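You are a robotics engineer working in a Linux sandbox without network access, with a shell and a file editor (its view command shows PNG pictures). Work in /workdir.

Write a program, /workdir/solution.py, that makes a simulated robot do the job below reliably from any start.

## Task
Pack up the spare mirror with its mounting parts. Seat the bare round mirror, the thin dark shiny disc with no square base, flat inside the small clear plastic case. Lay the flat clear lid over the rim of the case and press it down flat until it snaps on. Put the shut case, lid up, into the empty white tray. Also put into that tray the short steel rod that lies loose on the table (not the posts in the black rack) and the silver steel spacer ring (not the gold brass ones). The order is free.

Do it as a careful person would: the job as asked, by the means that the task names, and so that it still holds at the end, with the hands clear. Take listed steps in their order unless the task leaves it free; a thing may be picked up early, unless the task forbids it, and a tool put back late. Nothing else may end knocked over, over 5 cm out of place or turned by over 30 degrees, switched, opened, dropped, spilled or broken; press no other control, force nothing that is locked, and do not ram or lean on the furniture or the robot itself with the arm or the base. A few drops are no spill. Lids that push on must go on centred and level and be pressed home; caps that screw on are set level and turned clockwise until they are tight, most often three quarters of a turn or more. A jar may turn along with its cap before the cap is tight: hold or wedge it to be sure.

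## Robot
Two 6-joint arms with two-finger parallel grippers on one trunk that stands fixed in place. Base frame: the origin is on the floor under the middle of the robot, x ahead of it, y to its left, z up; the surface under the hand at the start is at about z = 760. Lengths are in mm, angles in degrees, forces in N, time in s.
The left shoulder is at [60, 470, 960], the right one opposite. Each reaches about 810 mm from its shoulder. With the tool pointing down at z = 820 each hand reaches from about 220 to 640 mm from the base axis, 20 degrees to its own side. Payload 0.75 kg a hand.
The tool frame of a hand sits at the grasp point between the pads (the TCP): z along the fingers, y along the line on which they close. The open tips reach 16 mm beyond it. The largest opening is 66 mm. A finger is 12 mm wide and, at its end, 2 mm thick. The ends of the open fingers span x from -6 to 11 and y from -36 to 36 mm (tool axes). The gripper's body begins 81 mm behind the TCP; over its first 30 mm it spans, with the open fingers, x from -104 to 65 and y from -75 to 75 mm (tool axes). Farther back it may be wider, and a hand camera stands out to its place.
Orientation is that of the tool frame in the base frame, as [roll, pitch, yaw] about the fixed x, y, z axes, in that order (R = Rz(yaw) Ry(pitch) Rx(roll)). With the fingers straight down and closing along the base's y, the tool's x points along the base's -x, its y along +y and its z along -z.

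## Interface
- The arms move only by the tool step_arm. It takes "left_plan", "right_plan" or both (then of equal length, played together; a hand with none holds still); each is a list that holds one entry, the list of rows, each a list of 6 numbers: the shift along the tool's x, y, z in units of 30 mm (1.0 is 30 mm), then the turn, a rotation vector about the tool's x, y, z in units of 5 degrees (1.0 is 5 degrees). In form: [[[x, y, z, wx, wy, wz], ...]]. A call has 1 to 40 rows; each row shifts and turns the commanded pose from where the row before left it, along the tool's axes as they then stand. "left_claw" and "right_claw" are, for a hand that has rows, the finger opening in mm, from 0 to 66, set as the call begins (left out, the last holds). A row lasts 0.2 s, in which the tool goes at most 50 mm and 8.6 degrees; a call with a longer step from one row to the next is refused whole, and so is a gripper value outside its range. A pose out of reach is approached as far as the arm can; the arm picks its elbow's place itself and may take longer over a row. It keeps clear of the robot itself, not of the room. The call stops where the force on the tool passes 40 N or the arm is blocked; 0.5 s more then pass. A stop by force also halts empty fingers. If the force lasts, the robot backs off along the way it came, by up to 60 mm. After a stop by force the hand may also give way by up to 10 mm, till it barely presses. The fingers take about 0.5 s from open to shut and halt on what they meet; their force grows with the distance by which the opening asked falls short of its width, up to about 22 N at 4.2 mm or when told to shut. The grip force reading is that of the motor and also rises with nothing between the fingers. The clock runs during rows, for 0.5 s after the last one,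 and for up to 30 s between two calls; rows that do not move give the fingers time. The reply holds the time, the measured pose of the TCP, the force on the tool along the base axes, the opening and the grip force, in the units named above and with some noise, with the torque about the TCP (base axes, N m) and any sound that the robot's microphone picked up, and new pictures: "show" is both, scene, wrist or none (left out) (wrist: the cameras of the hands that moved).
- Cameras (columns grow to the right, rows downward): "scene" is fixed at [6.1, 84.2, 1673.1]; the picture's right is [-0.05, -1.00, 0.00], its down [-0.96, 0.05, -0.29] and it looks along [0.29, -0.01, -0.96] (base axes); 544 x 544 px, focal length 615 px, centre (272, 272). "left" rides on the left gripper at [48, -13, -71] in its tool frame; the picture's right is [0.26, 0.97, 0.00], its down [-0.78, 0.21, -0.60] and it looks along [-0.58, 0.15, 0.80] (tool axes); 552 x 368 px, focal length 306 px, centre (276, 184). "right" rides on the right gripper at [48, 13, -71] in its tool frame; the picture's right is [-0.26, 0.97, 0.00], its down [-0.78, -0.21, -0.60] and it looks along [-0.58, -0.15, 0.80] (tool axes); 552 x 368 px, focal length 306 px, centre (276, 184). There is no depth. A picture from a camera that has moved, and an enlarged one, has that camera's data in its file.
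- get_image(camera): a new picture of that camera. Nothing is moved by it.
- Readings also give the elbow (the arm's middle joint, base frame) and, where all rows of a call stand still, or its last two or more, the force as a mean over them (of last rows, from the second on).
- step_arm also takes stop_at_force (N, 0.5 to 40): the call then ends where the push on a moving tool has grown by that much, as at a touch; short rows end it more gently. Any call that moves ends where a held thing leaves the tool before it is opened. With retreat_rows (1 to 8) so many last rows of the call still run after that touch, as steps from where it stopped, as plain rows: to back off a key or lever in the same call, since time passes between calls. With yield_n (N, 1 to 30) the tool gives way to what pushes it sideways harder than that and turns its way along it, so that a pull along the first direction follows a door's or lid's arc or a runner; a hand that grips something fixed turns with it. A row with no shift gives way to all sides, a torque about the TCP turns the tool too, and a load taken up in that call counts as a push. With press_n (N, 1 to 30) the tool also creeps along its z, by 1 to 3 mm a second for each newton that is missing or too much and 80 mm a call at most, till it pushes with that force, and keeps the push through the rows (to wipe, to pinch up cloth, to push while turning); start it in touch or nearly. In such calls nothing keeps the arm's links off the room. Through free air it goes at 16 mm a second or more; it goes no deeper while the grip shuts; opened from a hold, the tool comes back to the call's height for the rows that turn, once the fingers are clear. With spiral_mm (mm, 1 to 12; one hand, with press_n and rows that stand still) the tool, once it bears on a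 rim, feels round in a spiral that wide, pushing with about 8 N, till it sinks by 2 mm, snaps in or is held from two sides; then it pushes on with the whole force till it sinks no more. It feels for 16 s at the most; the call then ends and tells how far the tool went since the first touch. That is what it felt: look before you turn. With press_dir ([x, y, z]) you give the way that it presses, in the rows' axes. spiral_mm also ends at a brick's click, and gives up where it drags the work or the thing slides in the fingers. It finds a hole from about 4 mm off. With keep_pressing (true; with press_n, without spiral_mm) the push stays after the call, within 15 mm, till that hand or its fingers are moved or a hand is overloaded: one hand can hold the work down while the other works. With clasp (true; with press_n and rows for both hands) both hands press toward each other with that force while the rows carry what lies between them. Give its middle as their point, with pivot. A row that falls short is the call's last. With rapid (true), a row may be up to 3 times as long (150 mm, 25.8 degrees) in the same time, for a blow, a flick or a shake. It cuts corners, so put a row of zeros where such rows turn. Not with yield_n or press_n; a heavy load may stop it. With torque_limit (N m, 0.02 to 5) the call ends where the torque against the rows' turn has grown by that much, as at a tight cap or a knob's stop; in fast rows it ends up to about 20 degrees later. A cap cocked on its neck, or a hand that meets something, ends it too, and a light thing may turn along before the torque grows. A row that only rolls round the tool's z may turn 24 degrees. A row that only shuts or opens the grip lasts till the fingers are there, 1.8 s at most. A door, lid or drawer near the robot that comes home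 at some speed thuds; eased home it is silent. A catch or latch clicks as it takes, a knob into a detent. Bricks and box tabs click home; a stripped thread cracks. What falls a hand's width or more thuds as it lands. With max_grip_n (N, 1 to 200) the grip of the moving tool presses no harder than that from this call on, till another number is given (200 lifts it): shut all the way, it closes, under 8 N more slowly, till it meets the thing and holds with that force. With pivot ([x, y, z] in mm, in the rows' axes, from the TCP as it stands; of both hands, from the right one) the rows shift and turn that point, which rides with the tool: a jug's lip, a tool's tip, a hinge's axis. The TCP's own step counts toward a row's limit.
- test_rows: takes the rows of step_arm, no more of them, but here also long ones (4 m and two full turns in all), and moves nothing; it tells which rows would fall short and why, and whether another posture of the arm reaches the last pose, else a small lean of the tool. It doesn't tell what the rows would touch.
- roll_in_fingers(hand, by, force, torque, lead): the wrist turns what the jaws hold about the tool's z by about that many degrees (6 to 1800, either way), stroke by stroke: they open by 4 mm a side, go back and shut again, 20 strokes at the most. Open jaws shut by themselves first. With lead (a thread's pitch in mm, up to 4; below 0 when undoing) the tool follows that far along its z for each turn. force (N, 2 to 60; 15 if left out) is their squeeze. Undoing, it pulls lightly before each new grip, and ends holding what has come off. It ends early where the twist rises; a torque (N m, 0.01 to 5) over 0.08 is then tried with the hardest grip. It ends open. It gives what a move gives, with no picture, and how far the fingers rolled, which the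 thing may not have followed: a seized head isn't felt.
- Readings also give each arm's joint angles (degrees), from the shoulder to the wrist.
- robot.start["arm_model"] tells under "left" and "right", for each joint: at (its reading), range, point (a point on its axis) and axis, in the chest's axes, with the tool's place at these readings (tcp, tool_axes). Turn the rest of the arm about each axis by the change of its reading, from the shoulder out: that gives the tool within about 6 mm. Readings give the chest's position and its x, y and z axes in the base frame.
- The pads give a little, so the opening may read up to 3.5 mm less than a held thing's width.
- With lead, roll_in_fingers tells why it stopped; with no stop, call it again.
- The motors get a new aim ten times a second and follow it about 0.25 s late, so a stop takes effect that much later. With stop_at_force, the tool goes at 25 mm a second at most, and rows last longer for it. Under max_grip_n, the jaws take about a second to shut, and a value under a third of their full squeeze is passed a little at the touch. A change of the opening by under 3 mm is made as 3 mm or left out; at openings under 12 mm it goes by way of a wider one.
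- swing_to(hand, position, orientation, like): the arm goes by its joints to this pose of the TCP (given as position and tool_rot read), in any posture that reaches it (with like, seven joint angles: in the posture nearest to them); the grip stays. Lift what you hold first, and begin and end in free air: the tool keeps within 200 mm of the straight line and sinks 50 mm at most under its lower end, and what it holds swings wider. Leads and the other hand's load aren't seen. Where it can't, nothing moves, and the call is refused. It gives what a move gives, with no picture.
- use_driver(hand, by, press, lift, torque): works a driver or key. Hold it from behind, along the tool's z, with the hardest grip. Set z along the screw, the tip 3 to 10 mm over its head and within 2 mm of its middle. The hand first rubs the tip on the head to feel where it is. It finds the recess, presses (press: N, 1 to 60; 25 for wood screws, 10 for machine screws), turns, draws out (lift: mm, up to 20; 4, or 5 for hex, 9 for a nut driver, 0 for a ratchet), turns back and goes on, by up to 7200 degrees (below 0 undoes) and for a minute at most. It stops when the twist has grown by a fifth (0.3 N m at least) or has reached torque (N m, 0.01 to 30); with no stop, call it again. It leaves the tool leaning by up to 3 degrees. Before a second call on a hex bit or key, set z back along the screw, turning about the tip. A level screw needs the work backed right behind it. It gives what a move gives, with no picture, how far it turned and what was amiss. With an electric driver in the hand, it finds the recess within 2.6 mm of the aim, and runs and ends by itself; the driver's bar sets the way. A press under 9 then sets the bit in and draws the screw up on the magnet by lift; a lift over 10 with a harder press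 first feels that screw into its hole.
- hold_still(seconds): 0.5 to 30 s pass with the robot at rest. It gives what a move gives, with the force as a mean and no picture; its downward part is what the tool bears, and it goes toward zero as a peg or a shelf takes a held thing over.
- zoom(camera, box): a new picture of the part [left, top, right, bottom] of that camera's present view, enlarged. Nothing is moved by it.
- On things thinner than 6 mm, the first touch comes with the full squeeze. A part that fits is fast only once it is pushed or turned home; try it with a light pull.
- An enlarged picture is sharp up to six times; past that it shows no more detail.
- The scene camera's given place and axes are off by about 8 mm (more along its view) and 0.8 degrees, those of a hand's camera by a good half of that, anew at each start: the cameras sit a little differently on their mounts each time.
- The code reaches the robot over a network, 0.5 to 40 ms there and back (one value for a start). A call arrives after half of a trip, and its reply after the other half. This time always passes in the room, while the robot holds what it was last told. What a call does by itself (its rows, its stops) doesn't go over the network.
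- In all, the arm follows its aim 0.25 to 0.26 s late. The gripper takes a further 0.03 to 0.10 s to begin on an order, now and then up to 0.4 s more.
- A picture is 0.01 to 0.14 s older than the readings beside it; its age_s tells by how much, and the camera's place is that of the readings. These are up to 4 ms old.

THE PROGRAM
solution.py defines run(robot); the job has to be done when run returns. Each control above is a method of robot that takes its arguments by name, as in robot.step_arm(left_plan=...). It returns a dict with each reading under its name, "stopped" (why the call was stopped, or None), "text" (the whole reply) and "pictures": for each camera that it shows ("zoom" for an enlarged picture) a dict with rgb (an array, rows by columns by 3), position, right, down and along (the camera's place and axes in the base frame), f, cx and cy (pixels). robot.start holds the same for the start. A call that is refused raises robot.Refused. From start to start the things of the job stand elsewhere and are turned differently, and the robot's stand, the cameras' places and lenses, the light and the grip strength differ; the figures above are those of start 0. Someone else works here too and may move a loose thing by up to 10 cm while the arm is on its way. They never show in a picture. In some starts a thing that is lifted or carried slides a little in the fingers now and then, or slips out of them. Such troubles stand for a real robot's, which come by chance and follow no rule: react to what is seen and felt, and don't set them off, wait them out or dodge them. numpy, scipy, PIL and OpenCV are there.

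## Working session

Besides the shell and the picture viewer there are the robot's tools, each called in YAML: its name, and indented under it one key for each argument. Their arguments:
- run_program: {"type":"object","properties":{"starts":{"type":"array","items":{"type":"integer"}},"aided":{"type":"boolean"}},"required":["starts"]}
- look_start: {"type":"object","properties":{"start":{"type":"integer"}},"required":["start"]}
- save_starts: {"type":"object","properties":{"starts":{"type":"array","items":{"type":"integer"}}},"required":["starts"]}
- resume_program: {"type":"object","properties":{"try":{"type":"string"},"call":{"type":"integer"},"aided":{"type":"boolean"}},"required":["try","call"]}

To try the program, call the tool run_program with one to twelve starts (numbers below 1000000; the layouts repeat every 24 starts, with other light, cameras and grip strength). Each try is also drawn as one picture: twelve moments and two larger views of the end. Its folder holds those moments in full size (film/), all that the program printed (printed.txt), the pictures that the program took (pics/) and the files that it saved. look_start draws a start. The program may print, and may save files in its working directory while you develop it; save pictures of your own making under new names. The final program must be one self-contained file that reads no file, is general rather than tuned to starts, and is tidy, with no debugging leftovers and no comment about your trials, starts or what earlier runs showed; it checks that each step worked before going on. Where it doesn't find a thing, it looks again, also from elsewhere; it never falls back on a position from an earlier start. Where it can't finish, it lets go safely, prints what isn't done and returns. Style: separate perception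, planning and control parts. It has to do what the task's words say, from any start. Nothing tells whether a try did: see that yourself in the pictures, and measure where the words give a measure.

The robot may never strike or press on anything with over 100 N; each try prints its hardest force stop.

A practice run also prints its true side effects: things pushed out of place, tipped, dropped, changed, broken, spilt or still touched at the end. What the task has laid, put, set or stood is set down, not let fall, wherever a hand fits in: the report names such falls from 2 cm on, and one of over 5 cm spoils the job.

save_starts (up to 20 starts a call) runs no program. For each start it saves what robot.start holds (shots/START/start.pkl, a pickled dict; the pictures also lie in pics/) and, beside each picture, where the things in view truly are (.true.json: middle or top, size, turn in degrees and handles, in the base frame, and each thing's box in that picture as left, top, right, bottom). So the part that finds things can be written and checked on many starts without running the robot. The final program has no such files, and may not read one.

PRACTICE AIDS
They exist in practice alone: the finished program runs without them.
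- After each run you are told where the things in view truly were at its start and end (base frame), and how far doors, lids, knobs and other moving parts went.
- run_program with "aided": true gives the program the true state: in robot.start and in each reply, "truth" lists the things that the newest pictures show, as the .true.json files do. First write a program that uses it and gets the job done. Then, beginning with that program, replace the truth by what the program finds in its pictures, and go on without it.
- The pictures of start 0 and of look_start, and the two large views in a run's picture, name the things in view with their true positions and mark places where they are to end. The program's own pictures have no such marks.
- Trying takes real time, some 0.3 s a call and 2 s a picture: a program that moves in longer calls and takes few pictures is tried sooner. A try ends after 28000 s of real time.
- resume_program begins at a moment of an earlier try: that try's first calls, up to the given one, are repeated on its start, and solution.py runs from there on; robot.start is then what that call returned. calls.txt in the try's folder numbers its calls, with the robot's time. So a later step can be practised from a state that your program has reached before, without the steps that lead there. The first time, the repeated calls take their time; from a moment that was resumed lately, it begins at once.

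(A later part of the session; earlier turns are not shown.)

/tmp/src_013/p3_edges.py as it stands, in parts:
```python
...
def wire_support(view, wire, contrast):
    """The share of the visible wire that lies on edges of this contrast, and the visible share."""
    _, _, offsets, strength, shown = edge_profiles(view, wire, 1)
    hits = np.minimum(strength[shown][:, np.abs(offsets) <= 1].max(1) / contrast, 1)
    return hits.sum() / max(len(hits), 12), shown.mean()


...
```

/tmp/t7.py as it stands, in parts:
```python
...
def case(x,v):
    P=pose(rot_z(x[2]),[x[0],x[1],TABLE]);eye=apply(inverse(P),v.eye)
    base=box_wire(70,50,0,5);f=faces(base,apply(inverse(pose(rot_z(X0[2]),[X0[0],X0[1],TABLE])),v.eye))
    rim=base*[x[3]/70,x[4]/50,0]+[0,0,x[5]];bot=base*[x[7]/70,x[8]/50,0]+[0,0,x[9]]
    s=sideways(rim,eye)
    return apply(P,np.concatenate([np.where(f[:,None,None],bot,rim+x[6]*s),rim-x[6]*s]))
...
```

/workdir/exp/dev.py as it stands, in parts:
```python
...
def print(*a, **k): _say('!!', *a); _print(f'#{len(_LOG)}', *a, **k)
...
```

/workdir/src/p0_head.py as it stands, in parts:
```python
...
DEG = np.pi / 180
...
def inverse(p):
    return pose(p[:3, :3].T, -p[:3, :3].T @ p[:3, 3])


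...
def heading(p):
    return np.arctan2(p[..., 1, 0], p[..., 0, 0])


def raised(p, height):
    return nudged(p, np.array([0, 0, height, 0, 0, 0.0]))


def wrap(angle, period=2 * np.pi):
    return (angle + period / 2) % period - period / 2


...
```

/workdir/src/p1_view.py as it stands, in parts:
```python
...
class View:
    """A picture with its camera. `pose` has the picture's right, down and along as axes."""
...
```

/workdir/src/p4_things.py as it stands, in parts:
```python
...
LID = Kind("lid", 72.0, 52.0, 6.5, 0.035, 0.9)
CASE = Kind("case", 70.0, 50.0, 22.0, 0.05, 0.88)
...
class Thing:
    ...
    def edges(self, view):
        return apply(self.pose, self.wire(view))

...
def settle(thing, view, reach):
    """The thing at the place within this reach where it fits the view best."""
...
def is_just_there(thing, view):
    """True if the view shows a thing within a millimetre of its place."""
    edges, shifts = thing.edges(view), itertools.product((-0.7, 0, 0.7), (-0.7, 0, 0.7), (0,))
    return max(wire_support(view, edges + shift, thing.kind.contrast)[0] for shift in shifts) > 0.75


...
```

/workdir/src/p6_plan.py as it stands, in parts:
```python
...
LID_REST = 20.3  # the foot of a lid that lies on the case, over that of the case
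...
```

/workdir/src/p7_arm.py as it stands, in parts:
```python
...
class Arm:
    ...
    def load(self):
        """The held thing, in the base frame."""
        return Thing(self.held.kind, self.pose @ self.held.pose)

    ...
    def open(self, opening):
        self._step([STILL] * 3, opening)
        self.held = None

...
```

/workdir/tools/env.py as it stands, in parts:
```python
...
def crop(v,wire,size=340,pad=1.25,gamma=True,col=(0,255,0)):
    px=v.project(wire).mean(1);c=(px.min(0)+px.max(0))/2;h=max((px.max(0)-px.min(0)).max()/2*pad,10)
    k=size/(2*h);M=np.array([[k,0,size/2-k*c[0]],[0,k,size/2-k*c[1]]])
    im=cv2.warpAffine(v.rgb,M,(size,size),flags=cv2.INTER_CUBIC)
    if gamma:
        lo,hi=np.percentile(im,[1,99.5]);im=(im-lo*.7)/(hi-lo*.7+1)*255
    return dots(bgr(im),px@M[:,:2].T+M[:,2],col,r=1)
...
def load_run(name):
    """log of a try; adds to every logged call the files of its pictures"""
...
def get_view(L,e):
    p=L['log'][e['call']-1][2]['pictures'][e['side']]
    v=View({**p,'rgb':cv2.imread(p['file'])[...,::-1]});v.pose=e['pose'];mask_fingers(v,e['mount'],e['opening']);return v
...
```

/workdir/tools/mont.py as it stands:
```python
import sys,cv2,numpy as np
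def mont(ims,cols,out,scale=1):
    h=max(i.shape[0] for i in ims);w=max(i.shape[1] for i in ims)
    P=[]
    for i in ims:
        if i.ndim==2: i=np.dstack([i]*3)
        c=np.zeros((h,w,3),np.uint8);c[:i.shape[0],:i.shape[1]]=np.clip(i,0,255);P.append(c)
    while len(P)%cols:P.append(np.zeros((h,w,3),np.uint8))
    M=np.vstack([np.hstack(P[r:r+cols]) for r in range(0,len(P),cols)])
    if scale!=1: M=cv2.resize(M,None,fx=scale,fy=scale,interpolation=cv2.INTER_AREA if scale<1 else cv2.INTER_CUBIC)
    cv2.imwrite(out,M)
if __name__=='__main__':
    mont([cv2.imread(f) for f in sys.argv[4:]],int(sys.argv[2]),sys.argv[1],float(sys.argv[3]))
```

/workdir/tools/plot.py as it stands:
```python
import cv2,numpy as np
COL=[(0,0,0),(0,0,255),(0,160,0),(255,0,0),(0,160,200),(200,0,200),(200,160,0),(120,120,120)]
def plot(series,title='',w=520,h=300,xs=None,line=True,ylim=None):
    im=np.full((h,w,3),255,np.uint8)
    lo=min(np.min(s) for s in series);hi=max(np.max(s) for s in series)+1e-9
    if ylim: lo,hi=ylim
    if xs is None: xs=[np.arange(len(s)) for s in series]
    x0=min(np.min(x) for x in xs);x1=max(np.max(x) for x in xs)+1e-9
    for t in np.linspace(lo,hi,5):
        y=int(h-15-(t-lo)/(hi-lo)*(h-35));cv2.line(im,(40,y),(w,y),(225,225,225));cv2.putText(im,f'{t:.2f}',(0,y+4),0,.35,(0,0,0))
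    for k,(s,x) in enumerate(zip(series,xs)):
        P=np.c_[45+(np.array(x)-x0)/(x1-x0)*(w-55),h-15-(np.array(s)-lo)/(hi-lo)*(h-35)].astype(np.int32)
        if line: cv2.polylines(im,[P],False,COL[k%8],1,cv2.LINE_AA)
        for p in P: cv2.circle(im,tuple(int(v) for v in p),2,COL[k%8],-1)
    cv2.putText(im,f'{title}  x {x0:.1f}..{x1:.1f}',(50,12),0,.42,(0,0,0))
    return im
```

View /workdir/runs/031_start155/film.png

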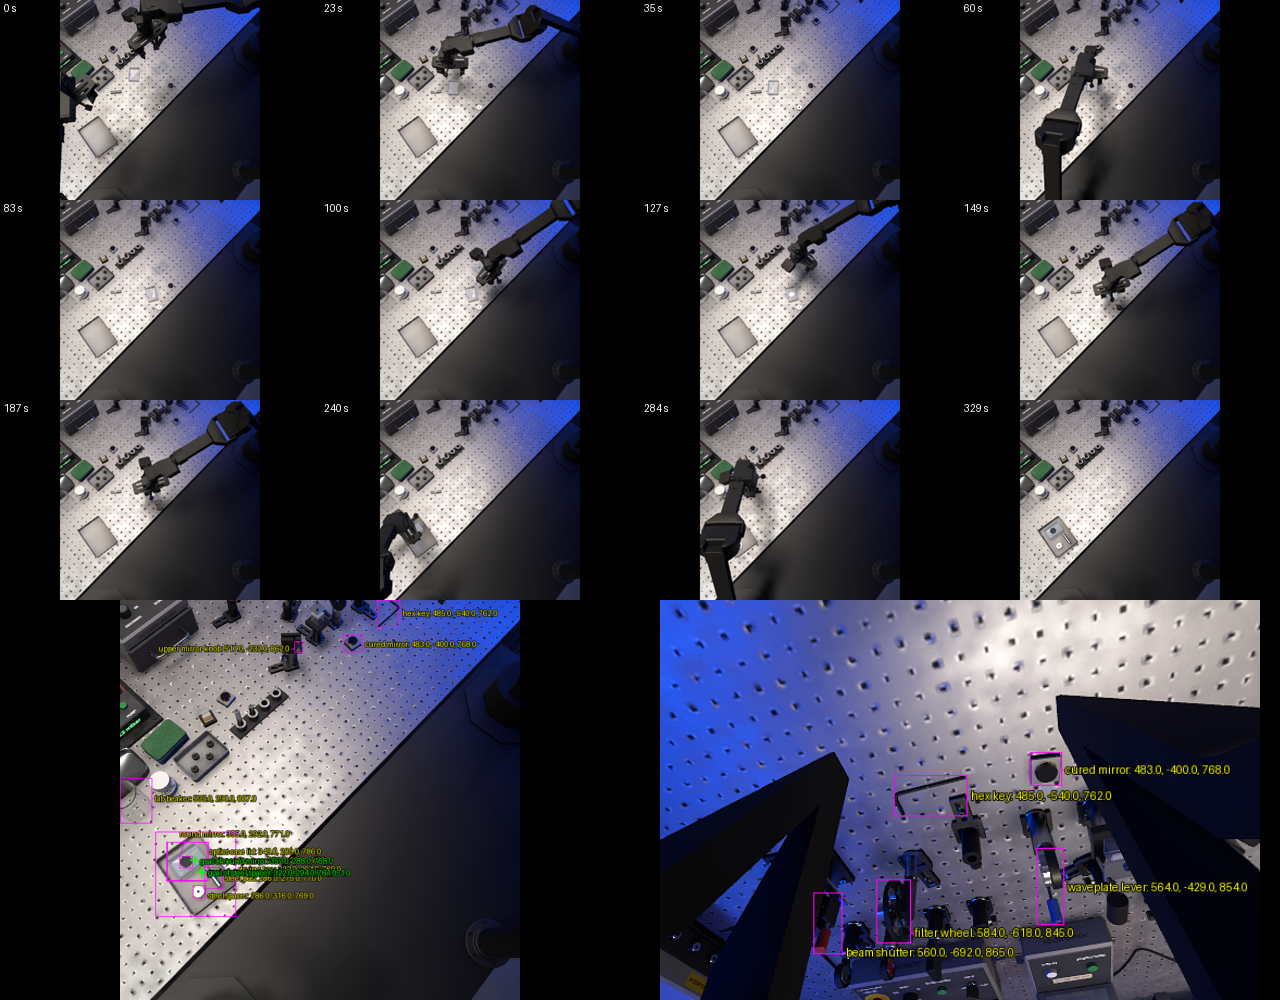

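```bash
cd /workdir && cat tools/see.py; python3 tools/see.py 031_start155 79 81 85 93 126 130 132 150 2>&1 | tail; grep -n "^12[0-6]\|^ *12[0-6]" runs/031_start155/calls.txt | cut -c1-200; sed -n '/#122/p' runs/031_start155/trace.txt
```

```text
"""see.py run call... : overlays of the looks at these calls"""
exec(open('/workdir/tools/env.py').read())
L=load_run(sys.argv[1]);calls=[int(x) for x in sys.argv[2:]];ims=[];k=1.4 if len(calls)>1 else 2.6
for e in L['views']:
    if e['call'] in calls:
        v=get_view(L,e);im=bgr(cv2.resize(v.rgb,None,fx=k,fy=k,interpolation=cv2.INTER_CUBIC))
        def draw(t,col): dots(im,(v.project(apply(t.pose,t.wire(v))).mean(1)+.5)*k-.5,col,1.1)
        if 'kind' in e: draw(Thing(KN[e['kind']],e['thing']),(0,255,0) if e['ok'] else (0,0,255))
        if e.get('load'): draw(Thing(KN[e['load'][0]],e['load'][1]),(255,0,255))
        cv2.putText(im,f"#{e['call']} {e.get('kind')}",(5,18),0,0.6,(0,255,255),2);ims.append(im)
mont(ims,min(2,len(ims)),'/workdir/v/a.png')
120:120 185.8 s step_arm
121:121 186.8 s step_arm
122:122 187.7 s step_arm
123:123 188.4 s step_arm
124:124 189.8 s step_arm
125:125 190.9 s step_arm
126:126 191.6 s step_arm
#122    {'stopped': 'stopped in row 2 (right hand): the force on the tool passed its limit at 48 N (the readings are from after the stop); the commanded pose is now the measured one', 'stopped in row 2 (right hand)': 'the force on the tool passed its limit at 48 N (the readings are from after the stop); the commanded pose is now the measured one'}  F [1.3, 3.7, 3.4] p [290.0, -6.3, 798.6]
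```

View /workdir/v/a.png

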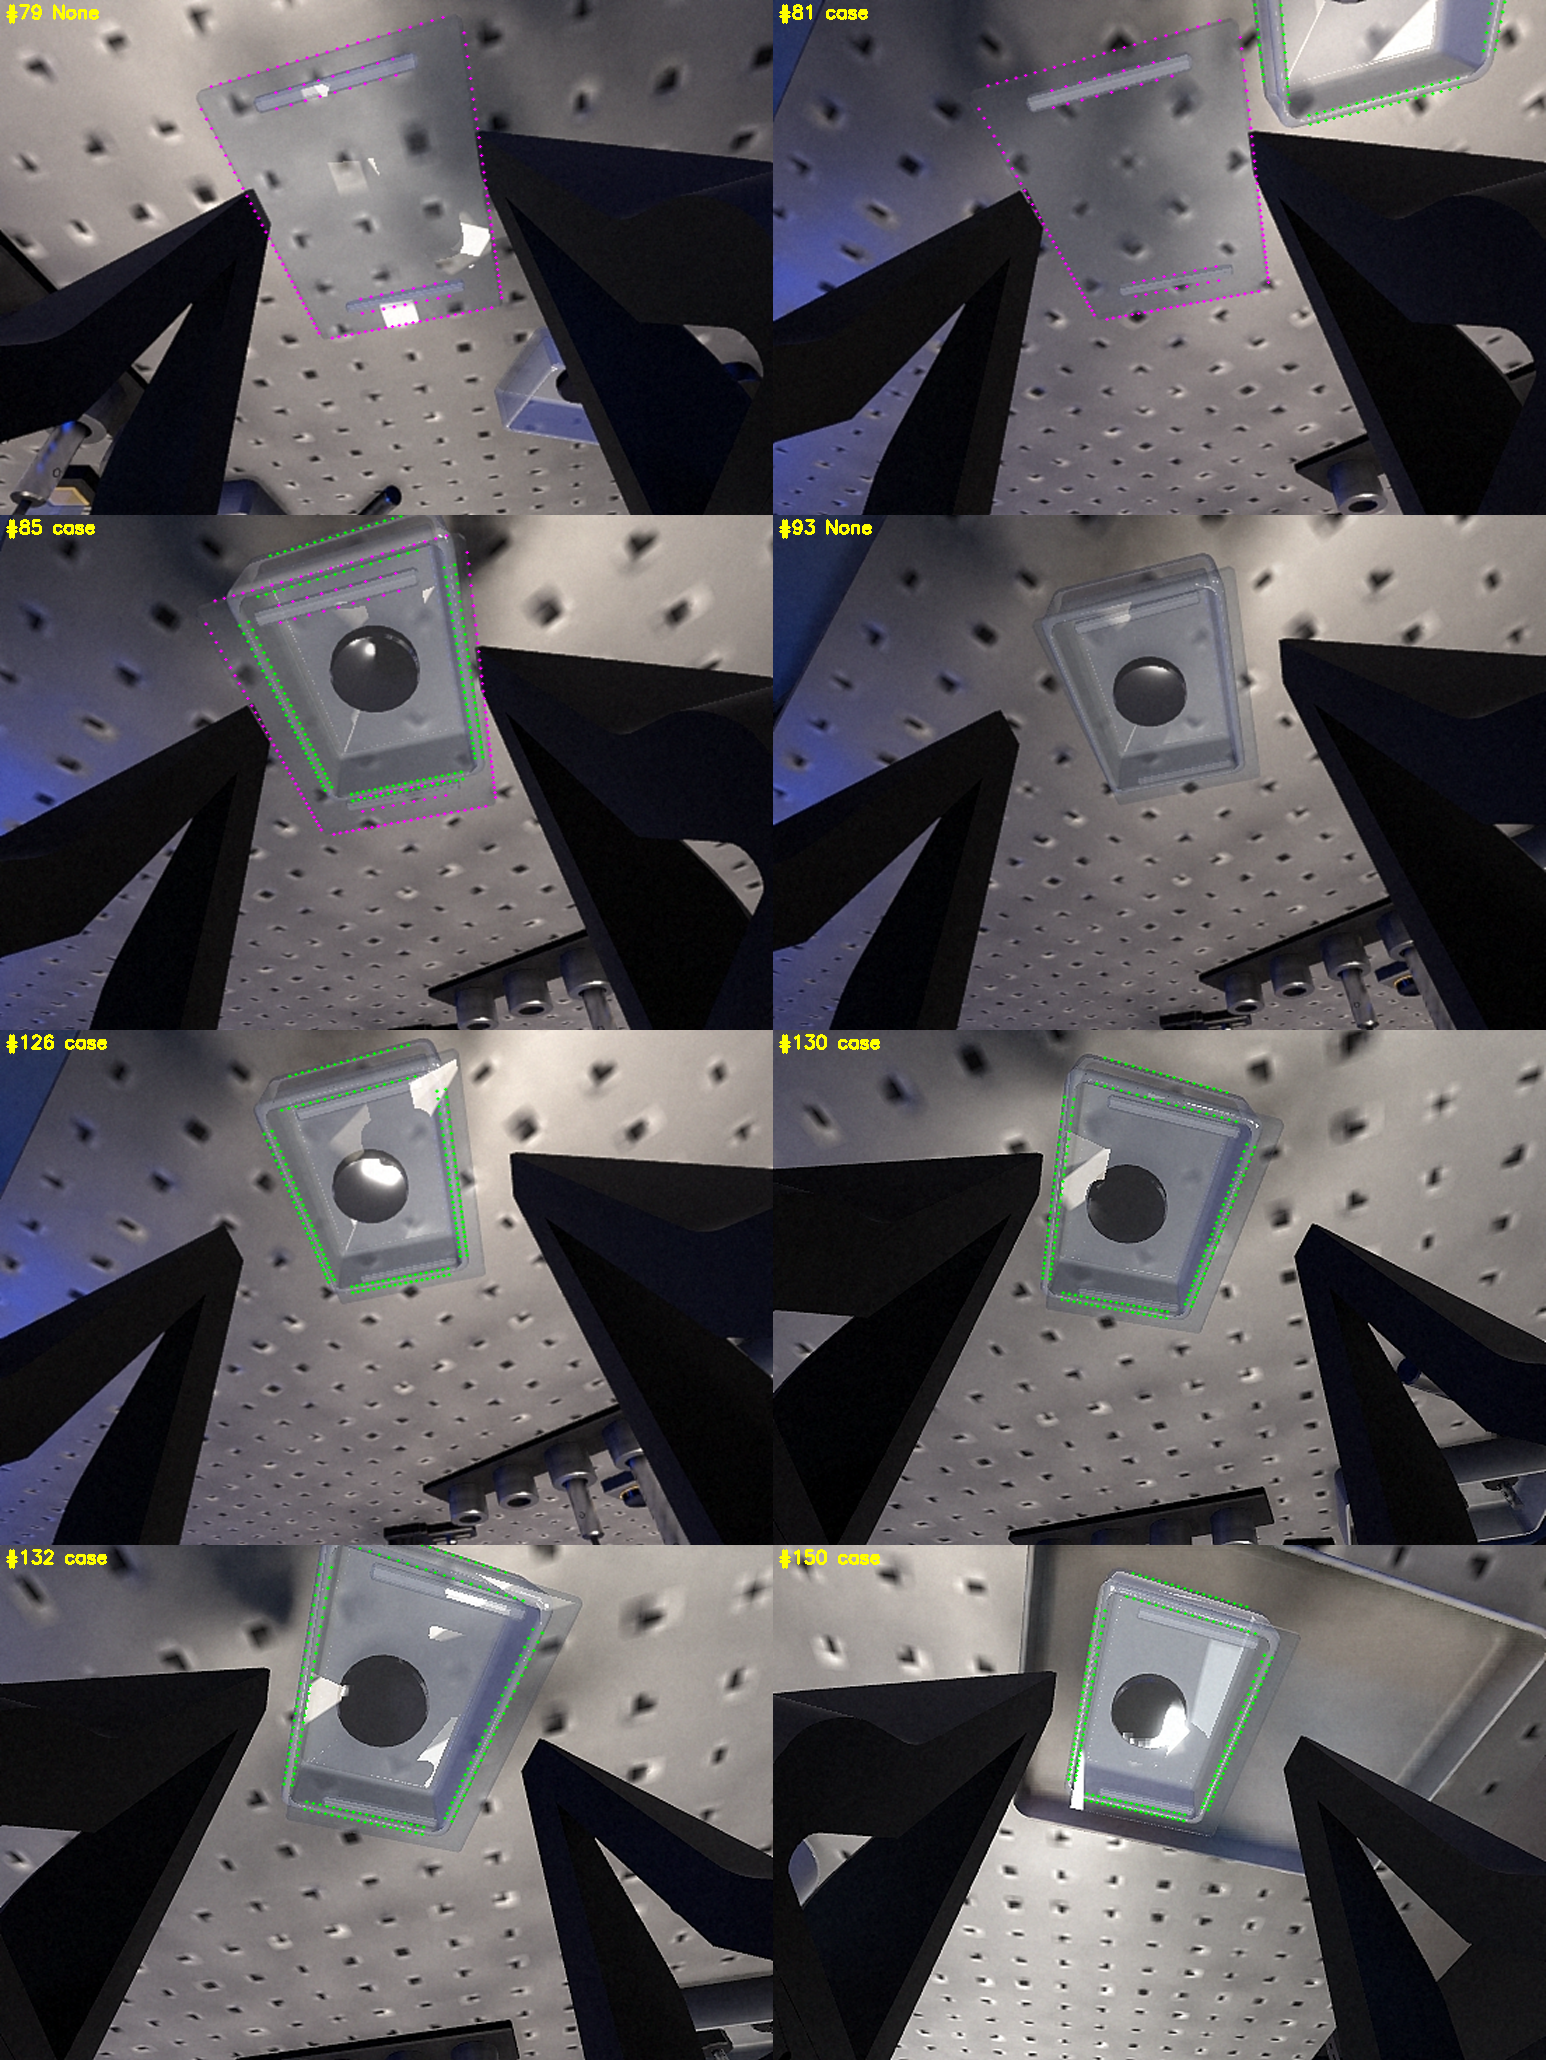

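```bash
cd /workdir && cat tools/env.py; ls runs | wc -l; ls runs | tr '\n' ' '; ls runs/031_start155
```

```text
import glob,sys,pickle,json,time
sys.path.insert(0,'/workdir/tools')
from plot import plot
from mont import mont
for _f in sorted(glob.glob('/workdir/src/p*.py')): exec(compile(open(_f).read(),_f,'exec'))
np.set_printoptions(precision=2,suppress=True,linewidth=200)
def bgr(im): return np.ascontiguousarray(np.clip(im,0,255).astype(np.uint8)[...,::-1])
def dots(im,P,col=(0,255,0),r=1):
    for p in np.reshape(P,(-1,2)):
        if np.all(np.abs(p)<5000): cv2.circle(im,(int(round(p[0]*8)),int(round(p[1]*8))),int(r*8),col,-1,cv2.LINE_AA,3)
    return im
def read_pose(r,h): return pose(Rotation.from_euler('xyz',r[h+'_tool_rot'],degrees=True).as_matrix(),r[h+'_position'])
def crop(v,wire,size=340,pad=1.25,gamma=True,col=(0,255,0)):
    px=v.project(wire).mean(1);c=(px.min(0)+px.max(0))/2;h=max((px.max(0)-px.min(0)).max()/2*pad,10)
    k=size/(2*h);M=np.array([[k,0,size/2-k*c[0]],[0,k,size/2-k*c[1]]])
    im=cv2.warpAffine(v.rgb,M,(size,size),flags=cv2.INTER_CUBIC)
    if gamma:
        lo,hi=np.percentile(im,[1,99.5]);im=(im-lo*.7)/(hi-lo*.7+1)*255
    return dots(bgr(im),px@M[:,:2].T+M[:,2],col,r=1)
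NAMES={'round mirror':'MIRROR','clear optics case':'CASE','optics case lid':'LID','steel post':'ROD','steel spacer':'SPACER','drying tray':'TRAY'}
def truths(lst):
    out={}
    for e in lst:
        if 'centre' in e and e['name'] in NAMES:
            k=globals()[NAMES[e['name']]];out[k]=lying(k,e['centre'][:2],(e['yaw']+(90 if k is ROD else 0))*DEG,e['foot_top_z'][0])
    return out
def layout(n):
    out={}
    for m in (n%24,n%24+24):
        for c in('scene','left','right'):
            try: out.update(truths(json.load(open(f'/workdir/shots/{m}/pics/000_{c}.true.json'))['things']))
            except OSError: pass
    return out
KN={k.name:k for k in KINDS}
def load_run(name):
    """log of a try; adds to every logged call the files of its pictures"""
    d=glob.glob(f'/workdir/runs/{name}*')[0];L=pickle.load(open(d+'/log.pkl','rb'))
    files=sorted((f for f in glob.glob(d+'/pics/*.png') if not f.split('/')[-1].startswith('000')),key=lambda f:(int(f.split('/')[-1].split('_')[0]),f));it=iter(files)
    for n,k,r in L['log']:
        for c,p in r['pictures'].items():
            p['file']=next(it);assert p['file'].endswith(c+'.png'),(p['file'],c)
    L['dir']=d
    return L
def get_view(L,e):
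    p=L['log'][e['call']-1][2]['pictures'][e['side']]
    v=View({**p,'rgb':cv2.imread(p['file'])[...,::-1]});v.pose=e['pose'];mask_fingers(v,e['mount'],e['opening']);return v
def true_things(r):
    return {NAMES[e['name']]:e for e in (r.get('truth') or []) if e['name'] in NAMES and 'centre' in e}
def frame_of(L):
    """2D rigid map board frame -> base frame, from things at rest that were seen"""
    A,B=[],[]
    for e in L['views']:
        if e.get('ok') and e['kind'] not in('tray',):
            k=KN[e['kind']];t=true_things(L['log'][e['call']-1][2]).get([n for n in NAMES.values() if globals()[n] is k][0])
            if t: A.append(e['thing'][:2,3]);B.append(t['centre'][:2])
    A,B=np.array(A)@[1,1j],np.array(B)@[1,1j];w=np.ones(len(A))
    for _ in range(5):
        a,b=np.average(A,weights=w),np.average(B,weights=w);s=(w*(B-b)*np.conj(A-a)).sum()/(w*abs(A-a)**2).sum();w=1/(0.5+abs((A-a)*s+b-B)**2)
    return (lambda p:(p[0]+1j*p[1]-a)*s+b),s
def kname(k): return [n for n in NAMES.values() if globals()[n] is k][0]
class Replay:
    """a robot that gives back the logged scene pictures from a call on"""
    def __init__(s,L,i): s.L,s.i=L,i
    def _next(s,**k):
        r=s.L['log'][s.i][2];s.i+=1
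        return {'pictures':{c:{**p,'rgb':cv2.imread(p['file'])[...,::-1]} for c,p in r['pictures'].items()}}
    get_image=zoom=_next
PLACES=Grid((200, -260), (541, 441), 20).points().reshape(-1, 2)
def surveys(L):
    """(call, view, board) for each survey of a try"""
    board=None
    for i,(n,k,r) in enumerate(L['log']):
        if n=='get_image':
            v=photograph(Replay(L,i),PLACES,board and board.scene_pose);board=board or Board([v],BOARD)
            yield i+1,v,board
60
025_start100 025_start101 025_start102 025_start103 025_start104 025_start105 025_start106 025_start107 025_start96 025_start97 025_start98 025_start99 026_start101 026_start104 027_start24 027_start27 027_start29 027_start32 027_start36 027_start37 028_start27 028_start29 028_start32 028_start37 029_start108 029_start109 029_start110 029_start111 029_start112 029_start113 029_start114 029_start115 029_start116 029_start117 029_start118 029_start119 030_start120 030_start121 030_start122 030_start123 030_start124 030_start125 030_start126 030_start131 030_start132 030_start139 030_start140 030_start142 031_start127 031_start128 031_start129 031_start130 031_start133 031_start134 031_start135 031_start155 031_start156 031_start163 031_start166 031_start190 calls.txt
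film
film.png
log.pkl
pics
printed.txt
solution.py
trace.txt
```

```bash
cd /workdir && cat > /tmp/l1.py <<'EOF'
exec(open('/workdir/tools/env.py').read())
import os
D=[]
for d in sorted(os.listdir('runs')):
    try: L=load_run(d)
    except Exception as ex: print(d,ex); continue
    V=L['views']
    for i,e in enumerate(V):
        p=V[i-1]
        if i and e.get('load') is None and 'kind' not in e and p.get('load') and p['load'][0]=='lid' and p.get('kind')=='case':
            v=get_view(L,e)
            post=[x for x in V[i+1:] if x.get('kind') in('case','lid')][:1]
            D.append(dict(run=d,call=e['call'],view=v,case=p['thing'],located=e['located'],held=p['load'][1],post=post and get_view(L,post[0]),postk=post and post[0]['kind']))
print(len(D))
for x in D:
    for k in ('view','post'):
        if x[k]: x[k]=dict(rgb=x[k].rgb.astype(np.uint8),pose=x[k].pose,f=x[k].f,centre=x[k].centre,valid=x[k].valid)
pickle.dump(D,open('/tmp/lidviews.pkl','wb'))
EOF
python3 /tmp/l1.py
cat > /tmp/l2.py <<'EOF'
exec(open('/workdir/tools/env.py').read())
def mk(d):
    v=View.__new__(View);v.pose=d['pose'];v.f=d['f'];v.centre=d['centre'];v.rgb=np.float32(d['rgb']);v.tone=np.log(v.rgb+25);v.valid=d['valid'];return v
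D=pickle.load(open('/tmp/lidviews.pkl','rb'))
ims=[]
for x in D:
    v=mk(x['view']);case=settle(Thing(CASE,x['case']),v,4)
    seat=Thing(LID,raised(case.pose,LID_REST))
    s0=wire_support(v,seat.edges(v),LID.contrast)[0]
    lid=settle(seat,v,5);rel=inverse(case.pose)@lid.pose
    print(x['run'],x['call'],f"case s{case.support:.2f} v{case.shown:.2f} moved {np.linalg.norm(case.xy-x['case'][:2,3]):.1f} | seat {s0:.2f} just {is_just_there(seat,v)} | lid s{lid.support:.2f} v{lid.shown:.2f} off {rel[:3,3]} {wrap(heading(rel),np.pi)/DEG:.1f}")
    im=crop(v,lid.edges(v),300,1.2);cv2.putText(im,x['run'][-7:],(3,12),0,0.45,(0,255,255),1);ims.append(im)
mont(ims[-20:],5,'/workdir/v/a.png')
EOF
python3 /tmp/l2.py
```

```text
52
025_start100 76 case s0.84 v1.00 moved 0.0 | seat 0.85 just True | lid s0.95 v1.00 off [ 0.63  0.29 20.28] -0.2
025_start101 80 case s0.98 v1.00 moved 0.9 | seat 0.99 just True | lid s0.99 v1.00 off [ 0.25  0.42 20.29] -0.4
025_start102 74 case s0.88 v1.00 moved 0.4 | seat 0.98 just True | lid s0.98 v1.00 off [ 0.23  0.37 20.26] 0.3
025_start103 79 case s0.99 v1.00 moved 0.3 | seat 0.93 just True | lid s0.99 v1.00 off [-0.39 -0.6  20.3 ] -0.7
025_start104 157 case s0.83 v1.00 moved 1.0 | seat 0.95 just True | lid s0.96 v1.00 off [-0.26 -0.37 20.28] 0.1
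025_start105 78 case s0.94 v1.00 moved 0.8 | seat 0.96 just True | lid s0.98 v1.00 off [ 0.32  0.43 20.26] 0.3
025_start106 89 case s0.76 v1.00 moved 0.3 | seat 0.88 just True | lid s0.92 v1.00 off [ 0.52  0.24 20.27] -0.1
025_start107 148 case s0.97 v1.00 moved 1.5 | seat 0.95 just True | lid s0.93 v1.00 off [-0.53  0.18 20.28] 0.7
025_start96 94 case s0.93 v1.00 moved 1.1 | seat 0.92 just True | lid s0.95 v1.00 off [ 0.36  0.2  20.35] -1.6
025_start97 57 case s0.88 v1.00 moved 0.5 | seat 0.92 just True | lid s0.94 v1.00 off [-0.5   0.18 20.32] -0.4
025_start98 79 case s0.88 v1.00 moved 0.3 | seat 0.91 just True | lid s0.97 v1.00 off [ 0.78  0.42 20.26] 0.4
025_start99 78 case s0.92 v1.00 moved 0.8 | seat 0.97 just True | lid s0.98 v1.00 off [ 0.34 -0.15 20.27] 0.3
026_start101 101 case s0.99 v1.00 moved 1.1 | seat 0.99 just True | lid s1.00 v1.00 off [-0.15  0.24 20.28] 0.2
026_start104 82 case s0.87 v1.00 moved 1.3 | seat 0.93 just True | lid s0.95 v1.00 off [-0.27  0.19 20.27] -0.5
029_start108 69 case s0.92 v1.00 moved 0.1 | seat 0.97 just True | lid s0.97 v1.00 off [ 0.12 -0.36 20.3 ] 0.1
029_start109 80 case s0.80 v1.00 moved 1.0 | seat 0.95 just True | lid s0.96 v1.00 off [-0.29  0.11 20.25] -0.5
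029_start110 73 case s0.90 v1.00 moved 1.1 | seat 0.92 just True | lid s0.97 v1.00 off [ 0.4  -0.12 20.28] 0.0
029_start111 89 case s0.90 v1.00 moved 0.7 | seat 0.96 just True | lid s0.92 v1.00 off [ 0.6  -0.24 20.33] -0.4
029_start112 73 case s0.94 v1.00 moved 0.5 | seat 0.99 just True | lid s0.99 v1.00 off [-0.07  0.44 20.27] 0.1
029_start113 83 case s0.83 v1.00 moved 0.2 | seat 0.79 just True | lid s0.90 v1.00 off [-0.74  0.16 20.25] -0.2
029_start114 63 case s0.95 v1.00 moved 1.6 | seat 0.89 just True | lid s0.99 v1.00 off [-0.48  0.33 20.3 ] -0.2
029_start115 125 case s0.99 v1.00 moved 0.2 | seat 0.82 just True | lid s0.90 v1.00 off [-3.01  0.08 20.29] -1.3
029_start116 77 case s0.94 v1.00 moved 0.4 | seat 0.99 just True | lid s0.97 v1.00 off [-0.35 -0.3  20.27] -0.1
029_start117 87 case s0.97 v1.00 moved 1.2 | seat 0.94 just True | lid s1.00 v1.00 off [-0.   -0.08 20.28] -1.8
029_start118 129 case s0.95 v1.00 moved 0.9 | seat 0.95 just True | lid s0.96 v1.00 off [ 0.42  0.49 20.28] -0.9
029_start118 197 case s1.00 v1.00 moved 0.3 | seat 0.63 just True | lid s0.93 v1.00 off [ 1.46 -1.83 20.3 ] -1.0
029_start118 276 case s0.98 v1.00 moved 0.6 | seat 1.00 just True | lid s1.00 v1.00 off [-0.22 -0.21 20.31] 0.4
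029_start119 91 case s0.87 v1.00 moved 0.1 | seat 0.83 just True | lid s0.95 v1.00 off [ 0.65  0.11 20.28] -0.2
030_start120 59 case s0.93 v1.00 moved 1.1 | seat 0.98 just True | lid s0.97 v1.00 off [ 0.16 -0.17 20.35] 0.4
030_start121 78 case s1.00 v1.00 moved 0.6 | seat 0.97 just True | lid s0.93 v1.00 off [ 0.33  0.17 20.33] -0.3
030_start122 82 case s0.94 v1.00 moved 1.3 | seat 0.94 just True | lid s0.97 v1.00 off [ 0.21  0.5  20.25] -0.7
030_start123 73 case s0.98 v1.00 moved 0.8 | seat 1.00 just True | lid s1.00 v1.00 off [ 0.07  0.13 20.26] 0.1
030_start124 80 case s0.85 v1.00 moved 1.1 | seat 0.93 just True | lid s0.95 v1.00 off [-0.12  0.38 20.32] -0.8
030_start125 96 case s0.91 v1.00 moved 1.3 | seat 0.96 just True | lid s0.97 v1.00 off [ 0.19  0.45 20.25] -0.0
030_start126 88 case s0.97 v1.00 moved 2.0 | seat 0.97 just True | lid s1.00 v1.00 off [-0.3  -0.54 20.26] -0.2
030_start131 80 case s0.95 v1.00 moved 1.5 | seat 0.97 just True | lid s0.99 v1.00 off [-0.22 -0.37 20.29] -0.3
030_start132 125 case s0.97 v1.00 moved 0.5 | seat 0.96 just True | lid s0.97 v1.00 off [-0.42  0.48 20.31] -0.5
030_start139 84 case s0.76 v1.00 moved 0.5 | seat 0.87 just True | lid s0.89 v1.00 off [-0.32  0.04 20.32] 0.4
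030_start140 88 case s0.89 v1.00 moved 0.7 | seat 0.90 just True | lid s0.96 v1.00 off [-0.45 -0.06 20.28] 0.3
031_start127 79 case s0.94 v1.00 moved 0.8 | seat 0.93 just True | lid s0.95 v1.00 off [-0.16 -0.35 20.29] 0.5
031_start128 80 case s0.82 v1.00 moved 0.4 | seat 0.88 just True | lid s0.97 v1.00 off [-0.58 -0.49 20.28] 0.4
031_start129 81 case s0.98 v1.00 moved 0.9 | seat 0.95 just True | lid s0.94 v1.00 off [ 0.08  0.35 20.28] 0.4
031_start130 87 case s0.96 v1.00 moved 0.8 | seat 1.00 just True | lid s0.99 v1.00 off [ 0.05 -0.11 20.26] 0.5
031_start133 80 case s0.92 v1.00 moved 1.4 | seat 0.95 just True | lid s0.97 v1.00 off [ 0.62  0.37 20.35] -0.1
031_start134 79 case s0.93 v1.00 moved 1.5 | seat 0.96 just True | lid s0.96 v1.00 off [ 0.37  0.32 20.28] 0.3
031_start135 83 case s0.91 v1.00 moved 1.1 | seat 0.90 just True | lid s0.98 v1.00 off [-0.42 -0.25 20.26] -0.1
031_start155 93 case s0.97 v1.00 moved 1.8 | seat 0.64 just True | lid s0.95 v1.00 off [ 0.94 -2.21 20.3 ] 1.6
031_start156 66 case s0.96 v1.00 moved 1.4 | seat 0.79 just True | lid s0.85 v1.00 off [ 1.7   0.86 20.34] 0.6
031_start163 80 case s0.84 v1.00 moved 0.3 | seat 0.84 just True | lid s0.91 v1.00 off [-0.75 -0.24 20.31] -0.6
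031_start166 90 case s0.98 v1.00 moved 1.0 | seat 0.99 just True | lid s1.00 v1.00 off [-0.29  0.   20.28] 0.5
031_start190 113 case s0.96 v1.00 moved 1.5 | seat 0.83 just True | lid s0.96 v1.00 off [-1.78  0.05 20.32] -1.2
031_start190 170 case s0.87 v1.00 moved 0.6 | seat 0.98 just True | lid s0.99 v1.00 off [ 0.29 -0.38 20.27] 0.7
```

View /workdir/v/a.png

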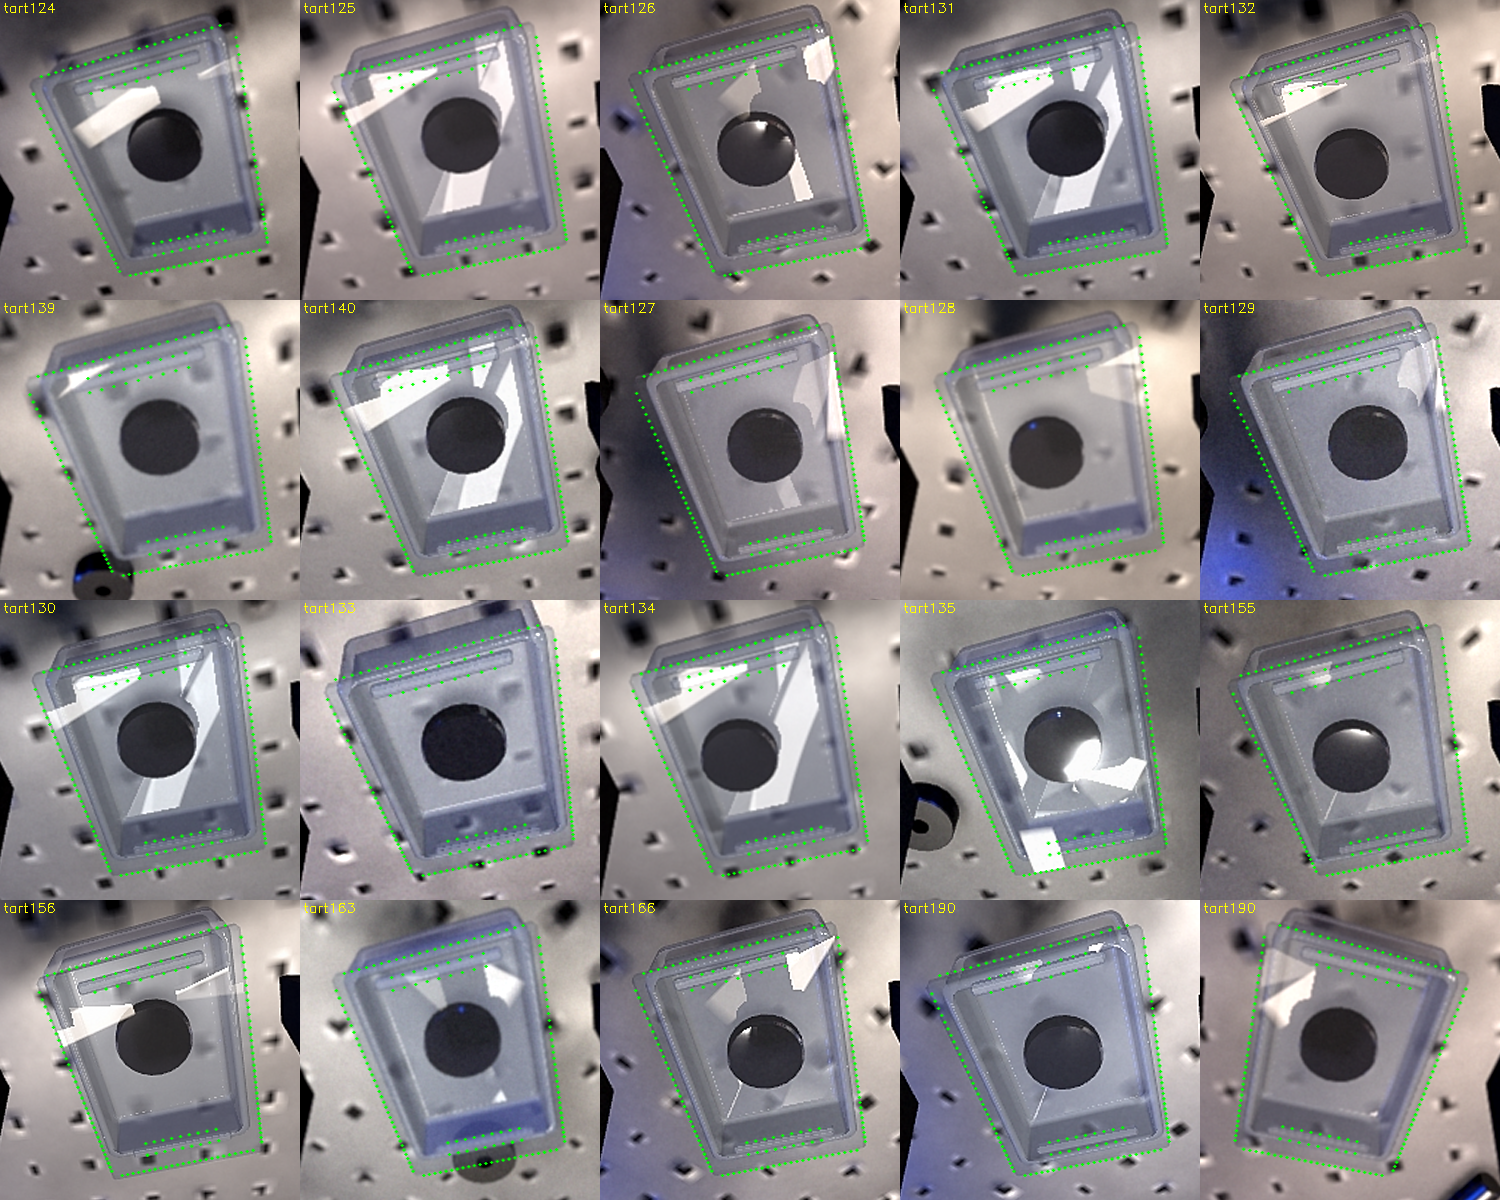

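```bash
cd /workdir && sed -n '/PLAN lid/,$p' runs/031_start190/trace.txt | cut -c1-200 | head -90
```

```text
#83 PLAN lid -> case right cost 0.9
#85   r sees lid: (353.3,-101.9,760.0 y90.0 t0.0) moved 0.1 s0.97 v1.00 hand (351.9,-122.3,808.0 y90.2 t0.5) 
#87   r sees lid: (353.2,-101.9,760.0 y90.2 t0.0) moved 0.1 s0.94 v1.00 hand (353.6,-110.0,767.3 y90.2 t0.7) 
#89   lowered 2>2.5/6N 0>-1.0/5N off [-1.4  0.2 -1.  -0.2  0.1  0.2]
#90   grip w51.3
#92   held lid (6.5,-0.0,-0.5 y-0.2 t0.2) w51.3 
#94   held lid (6.5,-0.0,-0.7 y-0.3 t0.3) w51.3 
#94   r sees case: (276.6,-0.8,760.0 y-30.1 t0.0) moved 0.1 s0.95 v0.35 hand (272.7,-66.9,802.2 y-30.5 t0.6) 
#97   is_just_there lid False
#97   through lid False (276.6,-0.8,760.0 y-30.1 t0.0) moved 0.0 s0.95
#98   held lid (6.3,-0.0,-2.2 y-0.2 t3.2) w51.3 
#101   held lid (6.2,-0.0,-1.9 y-0.2 t3.4) w51.3 
#101   r sees case: (276.6,-0.8,760.0 y-30.1 t0.0) moved 0.0 s0.98 v0.34 hand (273.1,-65.0,805.5 y-29.7 t3.1) 
#104   is_just_there lid True
#104   is_gone mirror False
#104   through lid True (276.5,-0.9,760.0 y-29.9 t0.0) moved 0.2 s0.99
#110   lowered 4>3.1/4N 3>5.1/-4N 2>1.3/4N 1>1.8/2N 0>0.9/6N 0>0.2/8N off [-1.   0.5  0.2  0.2  0.3 -0.2]
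#121   lowered 4>4.5/3N 2>2.8/5N 2>2.0/-4N 0>0.8/2N 0>0.7/3N 0>0.9/-4N 0>0.6/5N off [-0.   0.5  0.6  0.2 -0.1  0.1]
#122    {}  F [2.4, 3.5, 10.1] p [276.0, 7.0, 806.8]
#123    {}  F [3.5, 6.1, 12.1] p [275.5, 6.8, 806.5]
#124    {}  F [1.0, 3.0, 15.2] p [275.4, 6.8, 806.3]
#125    {}  F [1.3, 0.0, 17.8] p [275.4, 6.8, 806.2]
#126    {}  F [-2.0, -4.6, 18.9] p [275.3, 6.7, 806.2]
#127    {}  F [6.8, 16.8, 24.8] p [275.3, 6.7, 806.0]
#128    {}  F [6.4, 14.8, 28.7] p [275.6, 6.8, 805.6]
#129    {}  F [2.0, 4.0, 30.3] p [275.5, 6.8, 805.6]
#130    {}  F [4.6, 8.8, 34.9] p [275.5, 6.8, 805.6]
#131    {}  F [-0.7, -3.0, 0.4] p [275.0, 5.9, 807.3]
#136   lowered 4>4.7/4N 2>2.0/2N 0>1.1/-6N 0>0.1/6N off [-1.1  0.8  0.1  0.2  0.  -0.2]
#137    {}  F [6.9, 17.5, 18.6] p [274.7, 6.6, 806.0]
#138    {}  F [-4.4, -12.1, 25.3] p [274.7, 6.4, 805.9]
#139    {'stopped': 'stopped in row 2 (right hand): the force on the tool passed its limit at 40 N (the readings are from after the stop); the commanded pose is now the measured one', 'stopped in row 
#140    {}  F [-1.4, -3.7, 4.0] p [275.2, 6.7, 806.8]
#143   r sees lid: (273.3,-0.6,780.4 y-29.1 t0.0) moved 2.2 s0.94 v1.00 hand (261.1,7.2,811.7 y-29.9 t3.5) 
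#143 PLAN lid -> case left cost 0.0
#149   l sees lid: (275.0,-2.0,780.4 y-30.9 t0.0) moved 2.2 s0.88 v1.00 hand (252.2,12.4,803.4 y-29.9 t0.4) 
#151   l sees lid: (273.0,-1.0,780.4 y-30.8 t0.0) moved 2.2 s0.90 v1.00 hand (269.3,2.2,790.5 y-30.6 t0.5) 
#154   lowered 4>6.9/-4N 4>2.2/5N 0>-1.3/2N off [-0.1 -0.1 -1.3  0.2 -0.2  0.3]
#155   grip w51.3
#157   lifts_case False
#158   held lid (9.5,0.2,1.0 y-0.1 t4.6) w51.3 
#160   held lid (9.2,0.2,1.5 y0.2 t3.9) w51.3 
#160   l sees case: (276.1,-4.2,760.0 y-30.1 t0.0) moved 3.3 s0.91 v0.40 hand (286.3,59.4,800.4 y-30.3 t4.4) 
#163   is_just_there lid True
#163   is_gone mirror False
#163   through lid True (276.2,-3.4,760.1 y-28.6 t0.0) moved 0.8 s0.93
#167   lowered 4>5.9/-4N 4>4.4/3N 2>1.8/4N 0>-0.9/5N off [-0.1  0.1 -0.9 -0.2 -0.3  0. ]
#177   lowered 4>4.3/4N 2>1.0/6N 0>1.1/4N 0>1.0/6N 0>1.0/4N 0>0.9/5N off [0.5 0.4 0.9 0.1 0.1 0.3]
#178    {}  F [-4.2, 8.6, 8.2] p [282.8, 14.2, 800.9]
#179    {}  F [-4.6, 8.1, 10.3] p [282.8, 14.3, 800.9]
#180    {}  F [2.0, -3.8, 15.8] p [283.0, 14.2, 800.7]
#181    {'heard': 'snap'}  F [2.3, -4.8, 17.9] p [282.7, 14.4, 799.8]
#182    {}  F [-6.9, 15.4, -1.6] p [282.7, 13.9, 801.1]
#185   l sees case: (276.4,-2.7,760.1 y-28.9 t0.0) moved 0.7 s0.91 v1.00 hand (264.1,3.4,811.8 y-28.3 t3.1) 
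#185 PLAN case -> tray left cost 1.1
#187   l sees case: (276.4,-2.8,760.1 y-28.9 t0.0) moved 0.2 s0.87 v1.00 hand (263.2,4.9,805.5 y-29.0 t0.1) 
#189   l sees case: (276.4,-2.8,760.1 y-28.8 t0.0) moved 0.1 s0.93 v1.00 hand (275.6,-1.4,785.3 y-29.3 t0.4) 
#192   lowered 4>4.6/6N 2>1.5/5N 0>-0.3/2N off [-0.1 -0.6 -0.3 -0.1  0.2  0.2]
#193   grip w49.3
#195   held case (-0.7,0.0,-6.9 y-0.0 t0.3) w50.2 
#197   held case (-0.7,0.0,-6.9 y-0.0 t0.3) w50.2 
#197   l sees tray: (385.1,321.3,760.1 y2.3 t0.0) kept 0.0 s1.00 v1.00 hand (354.3,328.3,808.2 y-87.9 t1.0) 
#200   held case (-0.7,-0.0,-6.9 y-0.0 t0.3) w50.2 
#200   is_gone tray False
#205   lowered 4>5.6/11N 4>5.6/12N 2>5.4/20N off [ 1.4 -0.2  5.3 -0.  -0.4  0.1]
#208   l sees case: (358.2,318.6,763.9 y-88.5 t0.0) moved 1.5 s0.92 v1.00 hand (358.7,334.1,813.8 y-87.3 t0.7) 
#208 PLAN spacer ring -> tray left cost 0.5
#210   l sees spacer ring: (337.6,199.3,760.0 y0.0 t0.0) moved 0.3 s0.97 v1.00 hand (335.0,200.9,800.5 y-0.1 t0.8) 
#212   l sees spacer ring: (337.6,199.2,759.9 y0.0 t0.0) moved 0.1 s0.99 v1.00 hand (336.8,200.2,774.4 y-0.2 t0.3) 
#216   lowered 4>4.7/6N 2>1.3/5N 1>1.3/3N 0>-0.0/5N off [ 0.6  0.6 -0.  -0.1 -0.1  0. ]
#217   grip w24.0
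#219   held spacer ring (0.5,0.0,-2.8 y0.0 t0.1) w24.0 
#221   held spacer ring (0.5,0.0,-2.8 y-0.0 t0.1) w24.0 
#221   l sees tray: (385.1,321.3,760.1 y2.3 t0.0) kept 0.0 s1.00 v1.00 hand (360.4,287.3,805.6 y17.0 t0.5) 
#224   held spacer ring (0.5,0.0,-2.8 y0.0 t0.1) w23.8 
#224   is_gone tray False
#229   lowered 4>4.3/5N 2>2.7/6N 2>1.7/4N 0>0.3/4N off [ 0.9 -0.6  0.3 -0.2 -0.2 -0.1]
#232   l sees spacer ring: (418.0,304.6,763.8 y17.2 t0.0) moved 0.9 s0.89 v1.00 hand (419.5,304.8,810.5 y17.1 t0.7) 
#232 PLAN rod -> tray left cost 1.9
#234   l sees rod: NO hand (314.1,60.5,798.6 y-48.5 t1.0) 
#236   l sees rod: NO hand (292.1,86.0,820.7 y-48.5 t0.9) 
#238   l sees rod: NO hand (302.3,73.7,816.0 y-23.4 t1.6) 
#238 !! the rod is not where it was
#250   spot tray: (385.3,321.3,760.1 y2.4 t0.0) s1.00
#250   spot case: (358.9,317.7,763.9 y-88.1 t0.0) s0.93
#250   spot lid: (358.9,317.8,784.2 y-88.0 t0.0) s1.00
#250   spot rod: (369.6,18.5,760.0 y131.6 t0.0) s1.00
#250   spot spacer ring: (418.4,304.6,763.9 y17.2 t0.0) s0.95
#250   spot mirror: (360.0,316.9,767.9 y2.0 t0.0) s1.00
#250 PLAN rod -> tray left cost 4.8
```

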